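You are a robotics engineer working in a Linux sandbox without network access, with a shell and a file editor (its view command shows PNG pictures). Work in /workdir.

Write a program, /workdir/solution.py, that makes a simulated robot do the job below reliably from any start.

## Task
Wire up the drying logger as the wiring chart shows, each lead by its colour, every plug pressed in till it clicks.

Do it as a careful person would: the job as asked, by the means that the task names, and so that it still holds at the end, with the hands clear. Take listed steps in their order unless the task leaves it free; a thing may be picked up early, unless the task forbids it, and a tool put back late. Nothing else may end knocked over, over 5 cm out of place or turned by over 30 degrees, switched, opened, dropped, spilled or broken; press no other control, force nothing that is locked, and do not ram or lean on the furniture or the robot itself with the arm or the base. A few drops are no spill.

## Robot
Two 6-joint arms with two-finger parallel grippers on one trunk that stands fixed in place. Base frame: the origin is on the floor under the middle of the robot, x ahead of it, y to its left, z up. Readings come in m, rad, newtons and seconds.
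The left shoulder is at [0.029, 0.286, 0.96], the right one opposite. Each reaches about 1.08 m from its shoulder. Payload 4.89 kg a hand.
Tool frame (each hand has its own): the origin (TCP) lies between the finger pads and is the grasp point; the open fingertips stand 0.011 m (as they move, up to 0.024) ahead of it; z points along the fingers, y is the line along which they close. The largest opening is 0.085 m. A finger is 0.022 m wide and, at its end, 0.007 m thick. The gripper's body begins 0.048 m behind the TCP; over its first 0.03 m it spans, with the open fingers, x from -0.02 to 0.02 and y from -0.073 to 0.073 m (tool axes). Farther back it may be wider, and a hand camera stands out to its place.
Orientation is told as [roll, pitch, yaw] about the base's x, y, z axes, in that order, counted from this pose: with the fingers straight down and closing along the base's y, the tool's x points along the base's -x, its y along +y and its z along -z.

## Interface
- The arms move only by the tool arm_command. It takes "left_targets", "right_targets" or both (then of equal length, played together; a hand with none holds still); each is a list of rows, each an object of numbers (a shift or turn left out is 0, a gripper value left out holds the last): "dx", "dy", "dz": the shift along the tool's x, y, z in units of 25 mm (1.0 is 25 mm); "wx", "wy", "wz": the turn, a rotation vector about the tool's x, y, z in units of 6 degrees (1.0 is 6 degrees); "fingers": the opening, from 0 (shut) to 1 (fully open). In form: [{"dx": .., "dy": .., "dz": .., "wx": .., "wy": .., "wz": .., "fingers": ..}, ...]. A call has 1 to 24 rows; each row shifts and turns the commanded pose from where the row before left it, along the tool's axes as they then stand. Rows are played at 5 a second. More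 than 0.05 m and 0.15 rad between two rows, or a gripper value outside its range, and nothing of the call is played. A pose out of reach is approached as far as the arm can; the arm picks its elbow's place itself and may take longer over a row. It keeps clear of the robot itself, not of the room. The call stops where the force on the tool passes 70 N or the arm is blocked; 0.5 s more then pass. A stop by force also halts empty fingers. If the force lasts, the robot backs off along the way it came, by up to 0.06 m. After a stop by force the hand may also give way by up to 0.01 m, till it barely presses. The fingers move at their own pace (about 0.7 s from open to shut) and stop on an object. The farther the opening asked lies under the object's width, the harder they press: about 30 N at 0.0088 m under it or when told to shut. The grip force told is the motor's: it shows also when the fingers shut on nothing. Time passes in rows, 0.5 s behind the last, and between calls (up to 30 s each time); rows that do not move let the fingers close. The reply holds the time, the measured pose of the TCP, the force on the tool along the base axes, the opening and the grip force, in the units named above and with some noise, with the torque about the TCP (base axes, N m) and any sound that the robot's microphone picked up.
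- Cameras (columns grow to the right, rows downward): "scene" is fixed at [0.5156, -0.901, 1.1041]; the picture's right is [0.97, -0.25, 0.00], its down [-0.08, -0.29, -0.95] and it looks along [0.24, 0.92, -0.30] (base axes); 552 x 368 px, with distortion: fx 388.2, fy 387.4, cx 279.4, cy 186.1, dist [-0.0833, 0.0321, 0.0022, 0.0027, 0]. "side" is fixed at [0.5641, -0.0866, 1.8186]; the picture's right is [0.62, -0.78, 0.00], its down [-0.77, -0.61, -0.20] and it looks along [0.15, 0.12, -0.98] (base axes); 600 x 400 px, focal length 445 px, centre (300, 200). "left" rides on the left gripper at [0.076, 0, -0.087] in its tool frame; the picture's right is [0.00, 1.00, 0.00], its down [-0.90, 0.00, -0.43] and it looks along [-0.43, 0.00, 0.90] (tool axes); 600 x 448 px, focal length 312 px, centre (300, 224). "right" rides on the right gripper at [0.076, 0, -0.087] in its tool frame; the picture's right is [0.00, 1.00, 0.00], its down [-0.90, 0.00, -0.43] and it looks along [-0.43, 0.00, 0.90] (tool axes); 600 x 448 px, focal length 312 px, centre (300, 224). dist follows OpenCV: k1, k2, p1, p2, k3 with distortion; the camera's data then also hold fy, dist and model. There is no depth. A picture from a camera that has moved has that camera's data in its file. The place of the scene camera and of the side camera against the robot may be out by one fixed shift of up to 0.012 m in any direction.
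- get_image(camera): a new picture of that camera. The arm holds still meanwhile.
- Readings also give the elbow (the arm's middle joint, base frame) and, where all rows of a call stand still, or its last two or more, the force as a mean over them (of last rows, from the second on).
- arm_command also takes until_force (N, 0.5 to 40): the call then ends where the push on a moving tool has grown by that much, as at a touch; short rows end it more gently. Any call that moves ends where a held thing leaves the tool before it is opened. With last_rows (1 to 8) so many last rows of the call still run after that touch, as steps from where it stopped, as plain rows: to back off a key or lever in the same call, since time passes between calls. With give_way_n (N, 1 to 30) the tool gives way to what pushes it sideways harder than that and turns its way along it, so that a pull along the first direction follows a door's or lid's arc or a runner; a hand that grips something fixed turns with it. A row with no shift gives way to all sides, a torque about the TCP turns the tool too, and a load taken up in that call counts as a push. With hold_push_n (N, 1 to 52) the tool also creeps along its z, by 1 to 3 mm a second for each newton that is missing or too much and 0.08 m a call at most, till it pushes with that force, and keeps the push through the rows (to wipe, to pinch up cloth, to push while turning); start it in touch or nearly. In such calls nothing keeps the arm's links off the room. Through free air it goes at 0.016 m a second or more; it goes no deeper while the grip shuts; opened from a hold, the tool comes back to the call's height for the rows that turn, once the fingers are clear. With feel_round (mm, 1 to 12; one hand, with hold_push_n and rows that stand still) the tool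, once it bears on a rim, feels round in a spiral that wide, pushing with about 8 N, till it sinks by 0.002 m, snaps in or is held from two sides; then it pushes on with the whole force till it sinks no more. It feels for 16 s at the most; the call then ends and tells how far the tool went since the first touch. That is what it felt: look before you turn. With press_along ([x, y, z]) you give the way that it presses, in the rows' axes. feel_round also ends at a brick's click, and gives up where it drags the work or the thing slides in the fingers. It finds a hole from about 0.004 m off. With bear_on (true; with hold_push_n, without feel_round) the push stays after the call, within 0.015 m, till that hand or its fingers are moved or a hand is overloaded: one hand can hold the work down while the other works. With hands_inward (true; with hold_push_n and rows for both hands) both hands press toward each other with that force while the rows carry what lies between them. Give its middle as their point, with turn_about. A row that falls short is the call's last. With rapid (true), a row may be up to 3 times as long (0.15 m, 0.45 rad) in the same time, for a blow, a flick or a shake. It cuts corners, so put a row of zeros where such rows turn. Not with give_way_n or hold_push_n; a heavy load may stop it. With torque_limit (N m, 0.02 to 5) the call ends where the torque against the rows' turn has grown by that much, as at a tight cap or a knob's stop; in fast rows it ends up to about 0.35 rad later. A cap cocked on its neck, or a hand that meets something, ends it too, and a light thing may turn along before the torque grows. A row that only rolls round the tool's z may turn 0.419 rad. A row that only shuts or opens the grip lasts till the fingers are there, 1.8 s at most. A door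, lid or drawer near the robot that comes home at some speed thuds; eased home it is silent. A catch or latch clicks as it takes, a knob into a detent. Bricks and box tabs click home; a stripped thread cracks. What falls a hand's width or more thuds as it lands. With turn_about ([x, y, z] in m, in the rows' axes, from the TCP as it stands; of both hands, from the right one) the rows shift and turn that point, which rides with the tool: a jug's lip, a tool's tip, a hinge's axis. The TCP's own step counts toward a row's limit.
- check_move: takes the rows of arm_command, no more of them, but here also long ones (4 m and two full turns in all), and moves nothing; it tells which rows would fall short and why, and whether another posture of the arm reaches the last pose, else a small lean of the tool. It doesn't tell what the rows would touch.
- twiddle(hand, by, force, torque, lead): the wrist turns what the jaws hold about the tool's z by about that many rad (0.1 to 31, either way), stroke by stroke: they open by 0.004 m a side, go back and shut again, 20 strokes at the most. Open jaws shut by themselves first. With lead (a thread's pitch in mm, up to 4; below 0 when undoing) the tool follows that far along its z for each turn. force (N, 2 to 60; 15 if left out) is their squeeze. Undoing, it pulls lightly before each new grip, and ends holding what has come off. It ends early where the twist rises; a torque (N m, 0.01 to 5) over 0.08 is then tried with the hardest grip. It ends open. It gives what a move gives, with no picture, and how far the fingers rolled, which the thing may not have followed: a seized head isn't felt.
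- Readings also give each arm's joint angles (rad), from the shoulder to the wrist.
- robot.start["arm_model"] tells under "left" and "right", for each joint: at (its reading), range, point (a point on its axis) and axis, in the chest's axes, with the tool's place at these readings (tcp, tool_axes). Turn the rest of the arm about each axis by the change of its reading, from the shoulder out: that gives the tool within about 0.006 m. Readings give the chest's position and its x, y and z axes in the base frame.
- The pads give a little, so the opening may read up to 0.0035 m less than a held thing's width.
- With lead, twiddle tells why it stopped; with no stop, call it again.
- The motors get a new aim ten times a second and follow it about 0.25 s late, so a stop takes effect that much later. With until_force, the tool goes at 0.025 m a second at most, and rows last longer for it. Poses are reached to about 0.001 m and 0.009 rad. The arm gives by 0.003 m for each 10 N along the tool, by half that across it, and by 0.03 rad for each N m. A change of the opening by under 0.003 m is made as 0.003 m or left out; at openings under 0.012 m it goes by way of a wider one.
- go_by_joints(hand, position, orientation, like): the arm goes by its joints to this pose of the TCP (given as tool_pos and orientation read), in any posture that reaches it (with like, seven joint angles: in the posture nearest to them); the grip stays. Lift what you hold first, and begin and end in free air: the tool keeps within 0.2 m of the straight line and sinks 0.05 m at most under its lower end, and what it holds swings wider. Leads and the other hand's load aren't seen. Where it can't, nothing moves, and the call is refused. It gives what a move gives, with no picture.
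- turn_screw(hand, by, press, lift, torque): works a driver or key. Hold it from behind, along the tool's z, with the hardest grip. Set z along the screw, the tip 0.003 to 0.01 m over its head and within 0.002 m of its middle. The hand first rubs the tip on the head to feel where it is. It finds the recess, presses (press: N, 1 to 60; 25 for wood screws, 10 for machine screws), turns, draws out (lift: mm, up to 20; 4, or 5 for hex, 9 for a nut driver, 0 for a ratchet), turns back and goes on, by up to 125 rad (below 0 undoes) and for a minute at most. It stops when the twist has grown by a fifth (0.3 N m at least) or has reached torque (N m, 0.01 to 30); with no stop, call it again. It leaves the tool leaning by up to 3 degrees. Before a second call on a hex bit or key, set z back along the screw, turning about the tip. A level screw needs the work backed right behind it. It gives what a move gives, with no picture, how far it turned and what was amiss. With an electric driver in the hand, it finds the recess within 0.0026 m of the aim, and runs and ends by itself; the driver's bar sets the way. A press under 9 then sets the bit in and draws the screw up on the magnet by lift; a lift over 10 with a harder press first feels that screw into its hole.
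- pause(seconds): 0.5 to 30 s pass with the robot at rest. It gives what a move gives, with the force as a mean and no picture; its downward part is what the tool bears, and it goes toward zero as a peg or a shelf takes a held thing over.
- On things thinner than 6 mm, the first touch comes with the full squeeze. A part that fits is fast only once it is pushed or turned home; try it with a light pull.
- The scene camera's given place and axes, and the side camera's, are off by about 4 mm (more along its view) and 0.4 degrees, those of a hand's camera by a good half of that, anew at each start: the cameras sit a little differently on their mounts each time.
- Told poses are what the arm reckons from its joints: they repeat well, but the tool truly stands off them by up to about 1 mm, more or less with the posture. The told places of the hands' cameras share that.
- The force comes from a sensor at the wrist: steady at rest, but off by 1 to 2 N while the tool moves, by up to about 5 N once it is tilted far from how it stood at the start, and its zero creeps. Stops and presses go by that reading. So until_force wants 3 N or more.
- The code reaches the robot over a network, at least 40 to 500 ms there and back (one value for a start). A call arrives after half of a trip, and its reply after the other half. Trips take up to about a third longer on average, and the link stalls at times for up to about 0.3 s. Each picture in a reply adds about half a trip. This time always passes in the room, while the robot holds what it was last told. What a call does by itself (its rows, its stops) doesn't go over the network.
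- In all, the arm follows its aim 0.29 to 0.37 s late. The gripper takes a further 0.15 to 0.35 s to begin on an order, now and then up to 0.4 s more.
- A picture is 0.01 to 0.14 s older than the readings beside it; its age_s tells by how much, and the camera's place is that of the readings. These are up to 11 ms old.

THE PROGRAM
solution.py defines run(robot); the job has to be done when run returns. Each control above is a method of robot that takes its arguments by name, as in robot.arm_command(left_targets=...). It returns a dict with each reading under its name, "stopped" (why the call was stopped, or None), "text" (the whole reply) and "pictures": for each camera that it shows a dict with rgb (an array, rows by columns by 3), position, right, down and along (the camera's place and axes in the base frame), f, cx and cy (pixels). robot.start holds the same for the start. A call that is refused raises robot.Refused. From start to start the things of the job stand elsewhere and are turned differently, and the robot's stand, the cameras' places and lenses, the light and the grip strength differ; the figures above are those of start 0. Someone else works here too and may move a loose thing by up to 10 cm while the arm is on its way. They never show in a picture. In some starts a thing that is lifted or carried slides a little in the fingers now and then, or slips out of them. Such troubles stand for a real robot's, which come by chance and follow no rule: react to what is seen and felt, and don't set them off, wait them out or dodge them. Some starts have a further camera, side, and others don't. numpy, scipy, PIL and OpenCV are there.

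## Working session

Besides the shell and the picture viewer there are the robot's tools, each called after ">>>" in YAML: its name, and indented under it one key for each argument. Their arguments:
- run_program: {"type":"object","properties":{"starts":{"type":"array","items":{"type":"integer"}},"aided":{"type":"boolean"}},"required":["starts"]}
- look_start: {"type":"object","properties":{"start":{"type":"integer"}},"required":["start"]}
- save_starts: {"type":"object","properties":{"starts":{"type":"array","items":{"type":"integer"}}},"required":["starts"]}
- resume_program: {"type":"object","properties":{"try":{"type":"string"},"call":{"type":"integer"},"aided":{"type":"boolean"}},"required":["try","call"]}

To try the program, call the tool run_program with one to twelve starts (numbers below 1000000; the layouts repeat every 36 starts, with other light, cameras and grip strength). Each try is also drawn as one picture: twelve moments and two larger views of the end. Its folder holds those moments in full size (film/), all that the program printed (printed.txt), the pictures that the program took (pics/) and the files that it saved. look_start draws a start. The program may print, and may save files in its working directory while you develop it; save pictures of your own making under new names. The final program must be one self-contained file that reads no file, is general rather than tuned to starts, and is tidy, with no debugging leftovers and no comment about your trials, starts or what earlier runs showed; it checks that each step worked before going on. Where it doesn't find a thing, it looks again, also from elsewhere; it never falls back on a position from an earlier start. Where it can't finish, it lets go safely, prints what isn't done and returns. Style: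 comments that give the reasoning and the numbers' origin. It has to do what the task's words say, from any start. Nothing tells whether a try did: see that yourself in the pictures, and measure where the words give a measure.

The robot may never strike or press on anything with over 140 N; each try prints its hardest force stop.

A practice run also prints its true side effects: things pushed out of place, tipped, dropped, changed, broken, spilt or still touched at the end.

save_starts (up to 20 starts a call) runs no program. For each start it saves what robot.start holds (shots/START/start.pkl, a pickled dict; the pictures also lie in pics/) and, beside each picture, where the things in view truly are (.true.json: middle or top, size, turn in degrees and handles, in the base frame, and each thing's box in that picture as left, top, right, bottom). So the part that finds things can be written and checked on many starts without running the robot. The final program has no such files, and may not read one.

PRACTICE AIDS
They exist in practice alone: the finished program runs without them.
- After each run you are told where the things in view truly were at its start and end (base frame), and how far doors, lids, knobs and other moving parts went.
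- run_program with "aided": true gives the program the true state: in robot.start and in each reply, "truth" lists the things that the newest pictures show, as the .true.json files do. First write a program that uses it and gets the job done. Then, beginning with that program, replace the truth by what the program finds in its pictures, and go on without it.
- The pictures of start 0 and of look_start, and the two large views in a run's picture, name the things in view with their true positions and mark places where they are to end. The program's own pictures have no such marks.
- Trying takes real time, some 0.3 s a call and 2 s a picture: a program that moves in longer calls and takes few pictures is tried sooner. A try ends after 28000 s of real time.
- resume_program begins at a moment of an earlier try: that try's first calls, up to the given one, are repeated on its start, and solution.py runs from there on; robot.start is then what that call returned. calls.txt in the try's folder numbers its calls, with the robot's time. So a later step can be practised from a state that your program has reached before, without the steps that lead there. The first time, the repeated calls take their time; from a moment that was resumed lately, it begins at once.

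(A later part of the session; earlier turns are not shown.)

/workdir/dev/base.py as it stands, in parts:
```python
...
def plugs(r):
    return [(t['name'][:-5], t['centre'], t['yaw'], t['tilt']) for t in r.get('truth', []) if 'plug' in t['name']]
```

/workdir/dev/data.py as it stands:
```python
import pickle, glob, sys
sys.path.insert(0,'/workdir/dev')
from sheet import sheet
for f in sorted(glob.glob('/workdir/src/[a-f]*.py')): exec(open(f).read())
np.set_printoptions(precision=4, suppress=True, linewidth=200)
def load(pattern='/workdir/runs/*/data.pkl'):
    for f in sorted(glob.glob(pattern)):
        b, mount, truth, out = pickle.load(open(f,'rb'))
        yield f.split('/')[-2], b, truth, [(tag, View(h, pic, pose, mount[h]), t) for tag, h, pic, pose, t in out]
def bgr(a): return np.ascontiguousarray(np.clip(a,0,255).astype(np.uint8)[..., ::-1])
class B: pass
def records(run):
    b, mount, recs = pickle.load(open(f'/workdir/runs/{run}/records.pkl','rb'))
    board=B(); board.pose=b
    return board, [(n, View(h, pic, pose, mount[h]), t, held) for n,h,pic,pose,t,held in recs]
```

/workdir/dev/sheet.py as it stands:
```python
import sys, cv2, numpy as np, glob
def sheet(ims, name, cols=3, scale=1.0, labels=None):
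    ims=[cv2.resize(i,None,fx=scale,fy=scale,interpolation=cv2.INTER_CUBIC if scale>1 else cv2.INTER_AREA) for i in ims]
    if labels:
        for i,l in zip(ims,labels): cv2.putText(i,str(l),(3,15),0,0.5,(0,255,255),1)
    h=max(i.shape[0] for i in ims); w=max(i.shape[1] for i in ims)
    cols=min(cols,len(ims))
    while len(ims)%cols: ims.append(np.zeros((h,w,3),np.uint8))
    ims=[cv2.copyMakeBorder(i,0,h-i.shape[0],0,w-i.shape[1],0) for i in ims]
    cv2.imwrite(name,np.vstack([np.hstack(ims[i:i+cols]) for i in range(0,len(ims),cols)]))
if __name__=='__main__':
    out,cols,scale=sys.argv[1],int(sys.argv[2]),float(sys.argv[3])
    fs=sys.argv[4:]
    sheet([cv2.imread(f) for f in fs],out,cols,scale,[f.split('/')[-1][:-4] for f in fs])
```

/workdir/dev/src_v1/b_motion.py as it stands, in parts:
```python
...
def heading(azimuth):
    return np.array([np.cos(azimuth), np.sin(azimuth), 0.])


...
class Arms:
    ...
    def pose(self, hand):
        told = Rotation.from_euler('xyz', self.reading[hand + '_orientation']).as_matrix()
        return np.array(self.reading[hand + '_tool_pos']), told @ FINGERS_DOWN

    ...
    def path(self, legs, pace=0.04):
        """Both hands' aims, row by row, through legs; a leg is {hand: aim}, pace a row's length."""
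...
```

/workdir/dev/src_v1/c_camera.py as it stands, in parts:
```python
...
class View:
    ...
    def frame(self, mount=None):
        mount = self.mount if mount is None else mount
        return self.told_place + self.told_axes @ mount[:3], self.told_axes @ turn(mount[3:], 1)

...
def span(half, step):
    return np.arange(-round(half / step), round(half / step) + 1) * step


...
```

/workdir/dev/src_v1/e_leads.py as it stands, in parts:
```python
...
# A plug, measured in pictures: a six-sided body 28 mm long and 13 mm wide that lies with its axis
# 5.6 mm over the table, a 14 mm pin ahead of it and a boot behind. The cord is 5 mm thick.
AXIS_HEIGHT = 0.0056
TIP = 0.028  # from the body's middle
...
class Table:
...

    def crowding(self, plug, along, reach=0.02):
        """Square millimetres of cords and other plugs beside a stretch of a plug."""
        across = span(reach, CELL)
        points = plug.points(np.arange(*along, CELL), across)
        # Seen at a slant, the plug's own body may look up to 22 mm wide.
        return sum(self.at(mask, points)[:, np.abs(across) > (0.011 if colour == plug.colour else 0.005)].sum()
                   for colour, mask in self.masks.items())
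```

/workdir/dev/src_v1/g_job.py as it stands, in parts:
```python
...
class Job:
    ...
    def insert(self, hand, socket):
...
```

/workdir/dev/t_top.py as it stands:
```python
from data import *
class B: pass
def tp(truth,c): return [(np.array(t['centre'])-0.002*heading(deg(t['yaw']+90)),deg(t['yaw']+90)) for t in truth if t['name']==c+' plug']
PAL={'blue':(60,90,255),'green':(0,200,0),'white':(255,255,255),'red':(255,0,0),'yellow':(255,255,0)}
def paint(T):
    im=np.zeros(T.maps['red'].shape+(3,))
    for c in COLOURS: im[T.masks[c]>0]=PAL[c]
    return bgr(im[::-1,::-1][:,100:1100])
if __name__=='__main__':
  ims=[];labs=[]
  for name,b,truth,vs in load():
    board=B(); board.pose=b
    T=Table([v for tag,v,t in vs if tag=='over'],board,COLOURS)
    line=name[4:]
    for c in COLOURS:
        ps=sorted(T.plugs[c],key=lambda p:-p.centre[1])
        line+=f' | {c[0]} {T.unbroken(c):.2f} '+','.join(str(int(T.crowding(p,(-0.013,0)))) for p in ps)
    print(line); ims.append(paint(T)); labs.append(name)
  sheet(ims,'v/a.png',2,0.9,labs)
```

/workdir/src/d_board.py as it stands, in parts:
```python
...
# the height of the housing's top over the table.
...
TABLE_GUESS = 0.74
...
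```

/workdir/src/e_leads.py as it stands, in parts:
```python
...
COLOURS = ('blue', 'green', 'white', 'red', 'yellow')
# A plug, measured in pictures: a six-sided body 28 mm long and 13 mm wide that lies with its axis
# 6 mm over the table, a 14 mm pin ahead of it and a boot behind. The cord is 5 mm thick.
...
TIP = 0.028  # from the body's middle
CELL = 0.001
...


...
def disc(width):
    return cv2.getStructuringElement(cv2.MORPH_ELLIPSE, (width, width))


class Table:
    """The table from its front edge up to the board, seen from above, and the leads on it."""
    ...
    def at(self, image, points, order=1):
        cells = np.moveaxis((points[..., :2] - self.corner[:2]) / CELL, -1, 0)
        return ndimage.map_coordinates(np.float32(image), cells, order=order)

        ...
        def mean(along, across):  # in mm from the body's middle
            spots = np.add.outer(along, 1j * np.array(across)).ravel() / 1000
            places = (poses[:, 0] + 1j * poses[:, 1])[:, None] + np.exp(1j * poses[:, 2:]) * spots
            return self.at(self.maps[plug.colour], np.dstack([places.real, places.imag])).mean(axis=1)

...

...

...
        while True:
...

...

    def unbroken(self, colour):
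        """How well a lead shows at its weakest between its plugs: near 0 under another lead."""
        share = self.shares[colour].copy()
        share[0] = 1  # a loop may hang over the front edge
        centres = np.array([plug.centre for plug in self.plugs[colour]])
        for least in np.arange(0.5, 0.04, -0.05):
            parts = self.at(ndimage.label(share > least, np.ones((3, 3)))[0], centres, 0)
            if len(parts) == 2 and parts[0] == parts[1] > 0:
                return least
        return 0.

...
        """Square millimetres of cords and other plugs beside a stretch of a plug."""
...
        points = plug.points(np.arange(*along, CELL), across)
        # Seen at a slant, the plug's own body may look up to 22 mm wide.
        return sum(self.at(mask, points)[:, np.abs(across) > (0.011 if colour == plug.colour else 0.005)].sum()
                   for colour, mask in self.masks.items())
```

```bash
cd /workdir && sed 's/np.float64//g' runs/014_start55/log.txt | cut -c1-150
```

```text
    push 5 [ 1.3  3.2 -1.4] [ 2.8 -2.1  3.8] None 78.0
  peck 0 0
    push 5 [ 0.1 -0.1 -0.2] [ 2.6 -1.7  3.2] None 81.3
  peck -2 0
    push 5 [-1.2  0.2 -2.7] [ 4.3 -2.6  4. ] None 85.2
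    rock 1 True [ 0.2 -0.9  3.8]
    push 7 [-0.9  0.4 -3.5] [ 2.5 -2.1  3.1] None 88.3
    rock 1 True [-1.1 -3.5  3.8]
    push 7 [ 0.4  0.  -4. ] [ 2.8 -2.5  3.1] None 91.3
    rock 1 True [-1.7 -2.3  3.5]
    push 7 [ 2.   0.1 -4.8] [ 3.1 -2.1  2.1] None 94.6
    rock 1 True [-2.4 -2.3  3.2]
    push 7 [ 3.1 -0.2 -8.8] [ 1.4 -2.3  5.8] None 97.6
left 13 True
   [16] inhand left along -2.9 across 0.7 side -0.1 tilt 3 84.0
   [17] 100.0 stopped None heard snap 0.0127 0.0127
    push 22 [  4.3  -0.5 -13.9] [ 1.1 -1.7 19. ] snap 100.0
   [18] inhand left along -2.4 across 1.5 side 0.0 tilt 2 84.0
    push 5 [-0.8  4.1 -3.4] [ 1.7 -1.   2. ] None 104.8
  peck 0 0
    push 5 [ 0.  -0.1 -0. ] [ 1.4 -0.9  0.6] None 108.3
  peck -2 0
    push 5 [-2.1 -0.6  0. ] [ 1.2 -1.1  0.5] None 111.6
  peck 2 0
    push 5 [ 3.2  0.4 -0.8] [ 1.5 -0.6  0.3] None 115.3
  peck -4 0
    push 5 [-4.4 -0.6 -0.1] [ 1.  -1.   0.7] None 119.1
  peck 4 0
    push 5 [ 4.1  0.8 -2.4] [ 0.9 -0.8  0.6] None 123.1
    rock -1 False [ 0.6 -1.2  0.7]
    push 7 [ 3.7  0.8 -2.5] [ 1.2 -0.9  0.3] None 126.3
    rock 1 True [-3.  -3.2  0.5]
    push 7 [ 4.9  1.  -2.8] [ 1.2 -1.2  0.3] None 129.5
    rock 1 False [ 0.2 -1.2 -0.2]
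    push 7 [ 5.2  1.  -2.8] [ 0.8 -0.8  0.3] None 132.8
    rock -1 True [ 4.1  1.6 -0.5]
    push 7 [ 5.   1.1 -3. ] [ 1.7 -1.1  0.2] None 136.0
    rock -1 True [4.7 0.  0. ]
    push 7 [ 3.6  0.6 -3.3] [ 0.6 -1.2 -0.2] None 139.2
    rock -1 True [ 4.6  0.2 -0.1]
    push 7 [ 2.5  0.5 -3.3] [ 0.5 -1.  -0.4] None 142.3
    rock -1 False [ 0.7 -0.8 -0.4]
    push 7 [ 1.6  0.3 -3.1] [ 0.9 -0.6 -0.1] None 145.7
    rock 1 True [-1.9 -0.5 -0.7]
    push 7 [ 2.3  0.5 -3.2] [ 0.6 -0.7  0. ] None 148.8
    rock 1 False [ 0.1 -0.8 -0.2]
    push 7 [ 2.6  0.6 -3.2] [ 0.8 -0.6  0.1] None 152.0
    rock -1 True [ 4.1  0.7 -0.5]
    push 7 [ 2.5  0.6 -3.2] [ 2.3 -0.2  0.5] None 155.2
    rock -1 True [ 5.3  0.3 -0.5]
    push 7 [ 1.   0.4 -3.5] [ 3.7 -0.8 -0.3] None 158.3
    rock -1 True [ 5.7  0.6 -0.4]
    push 7 [-0.2  0.1 -3.9] [ 3.3 -1.3  0.3] None 161.7
    rock -1 True [5.9 0.6 0.5]
    push 7 [-1.3 -0.2 -4. ] [ 4.7 -0.2  0.7] None 164.8
    rock -1 True [6.5 1.4 0.5]
    push 7 [-3.  -0.6 -4.4] [5.  0.  1.2] None 168.0
  peck 0 2
    push 5 [-1.4  1.7  0.5] [ 0.7 -1.3  1. ] None 171.4
  peck 0 -2
    push 5 [-0.9 -2.   0.6] [ 0.6 -1.3  0.8] None 174.6
  peck -6 0
    push 5 [-4.2 -0.5 -0.8] [ 1.7 -0.9  0.7] None 178.2
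  peck 6 0
    push 5 [4.7 0.3 0.6] [ 0.7 -0.9  0.9] None 181.9
right -13 False
   [67] inhand right along -0.3 across 0.1 side 1.3 tilt 2 106.0
   [69] inhand right along 13.8 across -24.1 side -25.7 tilt 90 180.0
width 0.0092 0.1
[ 0.9698 -0.1859 20.1568] [ 0.9 -1.  -0.3] None 0.0092
```

```bash
cd /workdir && cp -r src /workdir/dev/src_v1 && python - <<'EOF'
import re
p='src/d_board.py'; s=open(p).read()
s=s.replace("0.046)","0.0455)").replace("0.05)","0.0495)")
s=s.replace("""SOCKETS = {'BOOK': (0.31, 0.0455), 'AIR': (0.195, 0.0455), 'IN 1': (0.095, 0.0495),
           'IN 2': (0.057, 0.0495), 'IN 3': (0.019, 0.0495), 'IN 4': (-0.019, 0.0495),
           'OUT 1': (-0.057, 0.0495), 'OUT 2': (-0.095, 0.0495), 'DRIP': (-0.18, 0.0455),
           'FAN': (-0.275, 0.0455), 'ALARM': (-0.37, 0.0455)}""","""SOCKETS = {'BOOK': (0.31, 0.0455), 'AIR': (0.195, 0.0455), 'IN 1': (0.095, 0.0495),
           'IN 2': (0.057, 0.0495), 'IN 3': (0.019, 0.0495), 'IN 4': (-0.019, 0.0495),
           'OUT 1': (-0.057, 0.0495), 'OUT 2': (-0.095, 0.0495), 'DRIP': (-0.18, 0.0455),
           'FAN': (-0.275, 0.0455), 'ALARM': (-0.37, 0.0455)}""")
open(p,'w').write(s)
p='src/e_leads.py'; s=open(p).read()
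s=s.replace("5.6 mm over the table","6 mm over the table").replace("AXIS_HEIGHT = 0.0056","AXIS_HEIGHT = 0.006")
s=s.replace('''    def unbroken(self, colour):''','''    def refine(self, plug, view):
        """Centres a plug on its outline in one close view."""
        lengthwise = span(0.022, 0.0005), [-0.0052, -0.0046, 0.0046, 0.0052]  # beside pin and boot
        crosswise = span(0.009, 0.001), span(0.0095, 0.0005)
        for spots, angle in [(lengthwise, 0), (crosswise, np.pi / 2)] * 2:
            points, way = plug.points(*spots), heading(plug.azimuth + angle)
            filled = np.clip((self.at(self.maps[plug.colour], points) / plug.level - 0.25) / 0.3, 1e-9, 1)
            plug.centre += way * np.average((points - plug.centre) @ way, weights=filled)
        # The outline's ends are those of the body's top, which a slanting view shifts.
        ray, way = plug.centre - view.frame()[0], heading(plug.azimuth)
        plug.centre += way * 0.0055 * (ray @ way) / ray[2]

    def leg(self, plug):
        """The places along a cord from its plug up to where it passes under another lead."""
        free = np.uint8(self.shares[plug.colour] > ON_TOP)
        reached = np.zeros_like(free)
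        reached[tuple(np.clip(np.int32((plug.centre - self.corner)[:2] / CELL), 0, np.array(free.shape) - 1))] = 1
        places = [plug.centre]
        while True:
            front = cv2.dilate(reached, disc(5)) & free & ~reached
            if not front.any():
                return np.array(places)
            places.append(self.corner + np.r_[np.argwhere(front).mean(axis=0), 0] * CELL)
            reached |= front

    def centroid(self, colour):
        return self.corner + np.r_[ndimage.center_of_mass(self.masks[colour]), 0] * CELL

    def unbroken(self, colour):''')
s=s.replace("CELL = 0.001\n","CELL = 0.001\nON_TOP = 0.35  # a cord shows at least this share of its plugs' colour where nothing lies on it\n")
s=s.replace('''    def crowding(self, plug, along, reach=0.02):
        """Square millimetres of cords and other plugs beside a stretch of a plug."""
        across = span(reach, CELL)
''','''    def crowding(self, plug, along, across=(-0.02, 0.02)):
        """Square millimetres of cords and other plugs beside a stretch of a plug."""
        across = np.arange(*across, CELL) + CELL / 2
''')
open(p,'w').write(s)
EOF
cat > dev/t_link.py <<'EOF'
from data import *
from t_top import paint
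ims=[];labs=[]
for name,b,truth,vs in load('/workdir/runs/010_*/data.pkl'):
    board=B(); board.pose=b
    T=Table([v for tag,v,t in vs if tag=='over'],board,COLOURS)
    im=paint(T); line=name[4:]
    def px(p): c=(p-T.corner)/CELL; return int(1199-c[1]-100),int(269-c[0])
    legs={p:T.leg(p) for c in COLOURS if T.unbroken(c)<ON_TOP for p in T.plugs[c]}
    for p,l in legs.items(): cv2.circle(im,px(l[-1]),5,(255,0,255),1)
    opts=[]
    for (p,lp),(q,lq) in itertools.permutations(legs.items(),2):
        d=np.linalg.norm(lp-lq[-1],axis=1)
        if p.colour!=q.colour and d.min()<0.009: opts.append((int(d.argmin())+len(lq),p,q,len(lp)-d.argmin(),d.min()))
    for cost,p,q,rest,d in sorted(opts,key=lambda o:o[0]): line+=f' | {cost} {p.colour}{p.centre[1]:.2f} over {q.colour}{q.centre[1]:.2f} rest {rest} {d*1000:.0f}'
    line+='\n    '+' '.join(f'{c[0]} {T.unbroken(c):.2f} '+','.join(str(int(T.crowding(p,(-0.014,-0.002)))) for p in T.plugs[c]) for c in COLOURS)
    print(line); ims.append(im); labs.append(name)
sheet(ims,'v/a.png',2,0.8,labs)
EOF
python dev/t_link.py
```

```text
start38
    b 0.50 0,0 g 0.50 0,67 w 0.00 0,0 r 0.50 0,0 y 0.50 0,0
start39
    b 0.50 0,0 g 0.00 4,39 w 0.50 0,0 r 0.50 0,0 y 0.50 0,0
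start46
    b 0.50 0,0 g 0.50 0,54 w 0.50 0,0 r 0.50 0,0 y 0.50 0,0
start54 | 120 white-0.03 over red-0.09 rest 18 4 | 234 white-0.03 over red-0.14 rest 14 5 | 234 red-0.14 over white-0.03 rest 14 3
    b 0.50 0,0 g 0.00 0,0 w 0.00 0,0 r 0.00 0,0 y 0.50 0,0
start55 | 198 yellow-0.30 over red-0.13 rest 130 5 | 207 yellow-0.35 over red-0.13 rest 121 5
    b 0.50 0,0 g 0.50 0,0 w 0.00 0,0 r 0.00 0,0 y 0.25 0,0
start60
    b 0.50 0,0 g 0.00 0,0 w 0.50 0,0 r 0.50 0,0 y 0.50 75,0
start62
    b 0.50 0,0 g 0.50 0,0 w 0.50 0,0 r 0.50 0,0 y 0.50 21,63
start66
    b 0.50 0,37 g 0.50 4,0 w 0.50 0,0 r 0.50 0,0 y 0.50 66,0
start70
    b 0.50 0,0 g 0.50 0,0 w 0.00 0,0 r 0.50 0,0 y 0.50 0,0
start71 | 79 green0.20 over blue0.25 rest 57 4 | 201 blue0.30 over green0.20 rest 68 4 | 212 green0.20 over blue0.30 rest 57 4 | 258 blue0.30 over green0.15 rest 67 3
    b 0.00 0,0 g 0.00 0,0 w 0.50 0,0 r 0.50 0,0 y 0.50 0,0
```

View /workdir/v/a.png

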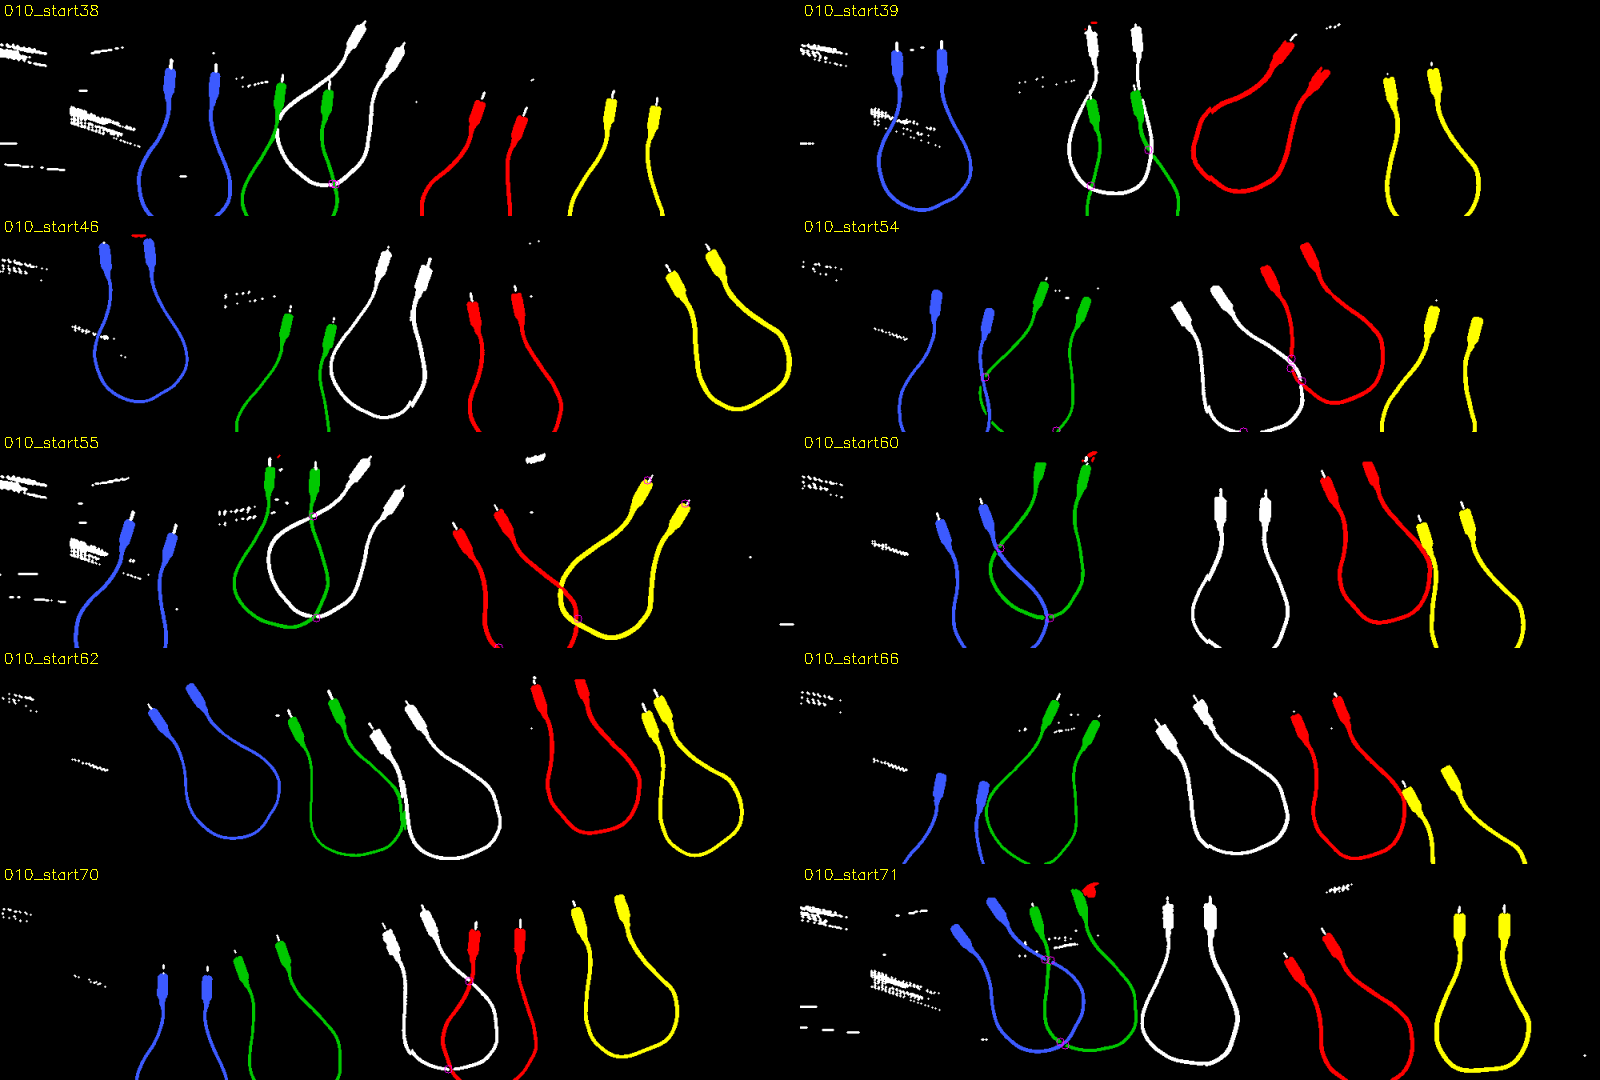

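```bash
cd /workdir && python - <<'EOF'
p='src/e_leads.py'; s=open(p).read()
a=s.index('    def leg(self, plug):'); b=s.index('    def centroid')
s=s[:a]+'''    def uppermost(self, colour):
        """Where a lead lies on top. Blur lets it show a little through a cord that crosses it."""
        others = np.max([share for other, share in self.shares.items() if other != colour], axis=0)
        return self.shares[colour] - 0.4 * others > ON_TOP

    def cell(self, place):
        return tuple(np.clip(np.int32((place - self.corner)[:2] / CELL), 0, np.array(self.maps['red'].shape) - 1))

    def is_free(self, colour):
        """Whether no other lead lies on a lead between its plugs."""
        on_top = self.uppermost(colour)
        on_top[0] = True  # a loop may hang over the front edge
        parts = ndimage.label(on_top, np.ones((3, 3)))[0]
        return len({parts[self.cell(plug.centre)] for plug in self.plugs[colour]}) == 1

    def leg(self, plug):
        """The places along a cord from its plug up to where it passes under another lead."""
        on_top = np.uint8(self.uppermost(plug.colour))
        reached = np.zeros_like(on_top)
        reached[self.cell(plug.centre)] = 1
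        places = [plug.centre]
        while True:
            front = cv2.dilate(reached, np.ones((3, 3))) & on_top & ~reached
            if not front.any():
                return np.array(places)
            places.append(self.corner + np.r_[np.argwhere(front).mean(axis=0), 0] * CELL)
            reached |= front

'''+s[b:]
a=s.index('    def unbroken(self, colour):'); b=s.index('    def crowding')
s=s[:a]+s[b:]
s=s.replace("ON_TOP = 0.35","ON_TOP = 0.25")
open(p,'w').write(s)
EOF
cat > dev/t_link.py <<'EOF'
from data import *
def level(T,c):
    global ON_TOP
    g=Table.uppermost.__globals__; keep=g['ON_TOP']; out=-9
    for t in np.arange(0.7,-0.3,-0.05):
        g['ON_TOP']=t
        if T.is_free(c): out=t; break
    g['ON_TOP']=keep; return out
def tables():
    for name,b,truth,vs in load('/workdir/runs/010_*/data.pkl'):
        board=B(); board.pose=b
        yield name[4:],Table([v for tag,v,t in vs if tag=='over'],board,COLOURS)
    board,recs=records('012_start55')
    over=[(n,v) for n,v,t,h in recs if v.pose[0][2]>1.0 and n>16]
    for (n,v),(m,w) in list(zip(over,over[1:])):
        if m==n+1 and n<300: yield f'012:{n}',Table([v,w],board,COLOURS)
for name,T in tables():
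    line=name+' '+' '.join(f'{c[0]} {level(T,c):.2f}' for c in COLOURS if len(T.plugs[c])==2)
    legs={p:T.leg(p) for c in COLOURS if len(T.plugs[c])==2 and not T.is_free(c) for p in T.plugs[c]}
    opts=[]
    for (p,lp),(q,lq) in itertools.permutations(legs.items(),2):
        d=np.linalg.norm(lp-lq[-1],axis=1)
        if p.colour!=q.colour and d.min()<0.009: opts.append((int(d.argmin())+len(lq),p,q,len(lp)-d.argmin(),d.min()))
    for cost,p,q,rest,d in sorted(opts,key=lambda o:o[0])[:2]: line+=f' | {cost} {p.colour}{p.centre[1]:.2f} over {q.colour}{q.centre[1]:.2f} rest {rest} {d*1000:.0f}'
    print(line)
EOF
python dev/t_link.py
```

```text
start38 b 0.70 g 0.70 w -0.00 r 0.70 y 0.70
start39 b 0.70 g -0.05 w 0.40 r 0.70 y 0.70
start46 b 0.70 g 0.70 w 0.70 r 0.70 y 0.70
start54 b 0.70 g -0.00 w -0.00 r -0.00 y 0.70 | 196 white-0.03 over red-0.09 rest 22 4 | 370 white-0.03 over red-0.14 rest 18 4
start55 b 0.70 g 0.65 w -0.00 r -0.00 y 0.70 | 211 red-0.13 over yellow-0.30 rest 40 2 | 337 yellow-0.35 over red-0.13 rest 42 4
start60 b 0.70 g -0.00 w 0.70 r 0.70 y 0.70
start62 b 0.65 g 0.70 w 0.70 r 0.70 y 0.70
start66 b 0.70 g 0.70 w 0.70 r 0.70 y 0.70
start70 b 0.70 g 0.70 w -0.00 r 0.65 y 0.70
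start71 b -0.05 g -0.00 w 0.70 r 0.60 y 0.70 | 124 green0.20 over blue0.25 rest 103 4 | 348 blue0.30 over green0.20 rest 110 4
012:19 b 0.70 g 0.70 w -0.00 r -0.00 y 0.70 | 209 red-0.13 over yellow-0.30 rest 41 2 | 336 red-0.13 over yellow-0.35 rest 41 2
012:57 b 0.70 w 0.70 r -0.00 y 0.70 | 208 red-0.13 over yellow-0.30 rest 40 2 | 336 red-0.13 over yellow-0.35 rest 41 2
012:152 b 0.70 w 0.70 r -0.00 y 0.70 | 210 red-0.13 over yellow-0.30 rest 41 2 | 336 yellow-0.35 over red-0.13 rest 43 4
012:195 b 0.70 w -0.00 r -0.00 y 0.70 | 211 red-0.13 over yellow-0.30 rest 41 1 | 337 red-0.13 over yellow-0.35 rest 42 2
012:238 w -0.00 r -0.00 y 0.70 | 210 red-0.13 over yellow-0.30 rest 41 1 | 336 yellow-0.35 over red-0.13 rest 42 4
012:255 w -0.00 r 0.70 y -0.00 | 87 yellow-0.13 over red-0.09 rest 124 4 | 103 yellow-0.13 over red-0.15 rest 89 5
012:272 w -0.00 r 0.70 y 0.70
```

```bash
cd /workdir && python - <<'EOF'
p='src/e_leads.py'; s=open(p).read()
s=s.replace('''        return len({parts[self.cell(plug.centre)] for plug in self.plugs[colour]}) == 1
''','''        first, second = (parts[self.cell(plug.centre)] for plug in self.plugs[colour])
        return first == second > 0
''')
open(p,'w').write(s)
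EOF
python dev/t_link.py | cut -d'|' -f1; python - <<'EOF'
import sys; sys.path.insert(0,'/workdir/dev')
from data import *
for name,b,truth,vs in load('/workdir/runs/010_start55/data.pkl'):
    board=B(); board.pose=b
    T=Table([v for tag,v,t in vs if tag=='over'],board,COLOURS)
    for p in T.plugs['yellow']: print({c:round(float(T.shares[c][T.cell(p.centre)]),2) for c in COLOURS}, len(T.leg(p)), T.leg(p)[-1], T.is_free('yellow'))
EOF
```

```text
start38 b 0.70 g 0.70 w -0.00 r 0.70 y 0.70
start39 b 0.70 g -0.05 w 0.40 r 0.70 y 0.50
start46 b 0.70 g 0.70 w 0.70 r 0.70 y 0.70
start54 b 0.70 g -0.00 w -0.00 r -0.00 y 0.70 
start55 b 0.70 g 0.65 w -0.00 r -0.00 y -0.05 
start60 b 0.70 g -0.00 w 0.70 r 0.70 y 0.70
start62 b 0.65 g 0.70 w 0.70 r 0.70 y 0.70
start66 b 0.70 g 0.70 w 0.70 r 0.70 y 0.70
start70 b 0.70 g 0.70 w -0.00 r 0.65 y 0.70
start71 b -0.05 g -0.00 w 0.70 r 0.60 y 0.70 
012:19 b 0.70 g 0.70 w -0.00 r -0.00 y -0.05 
012:57 b 0.70 w 0.70 r -0.00 y -0.05 
012:152 b 0.70 w 0.70 r -0.00 y 0.10 
012:195 b 0.70 w -0.00 r -0.00 y -0.05 
012:238 w -0.00 r -0.00 y -0.00 
012:255 w -0.00 r -0.00 y -0.00 
012:272 w -0.00 r 0.70 y 0.70
{'blue': 0.0, 'green': 0.21, 'white': 0.15, 'red': 0.0, 'yellow': 0.64} 252 [ 0.6752 -0.2007  0.7447] False
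{'blue': 0.0, 'green': 0.21, 'white': 0.32, 'red': 0.0, 'yellow': 0.52} 124 [ 0.6772 -0.2042  0.7447] False
```

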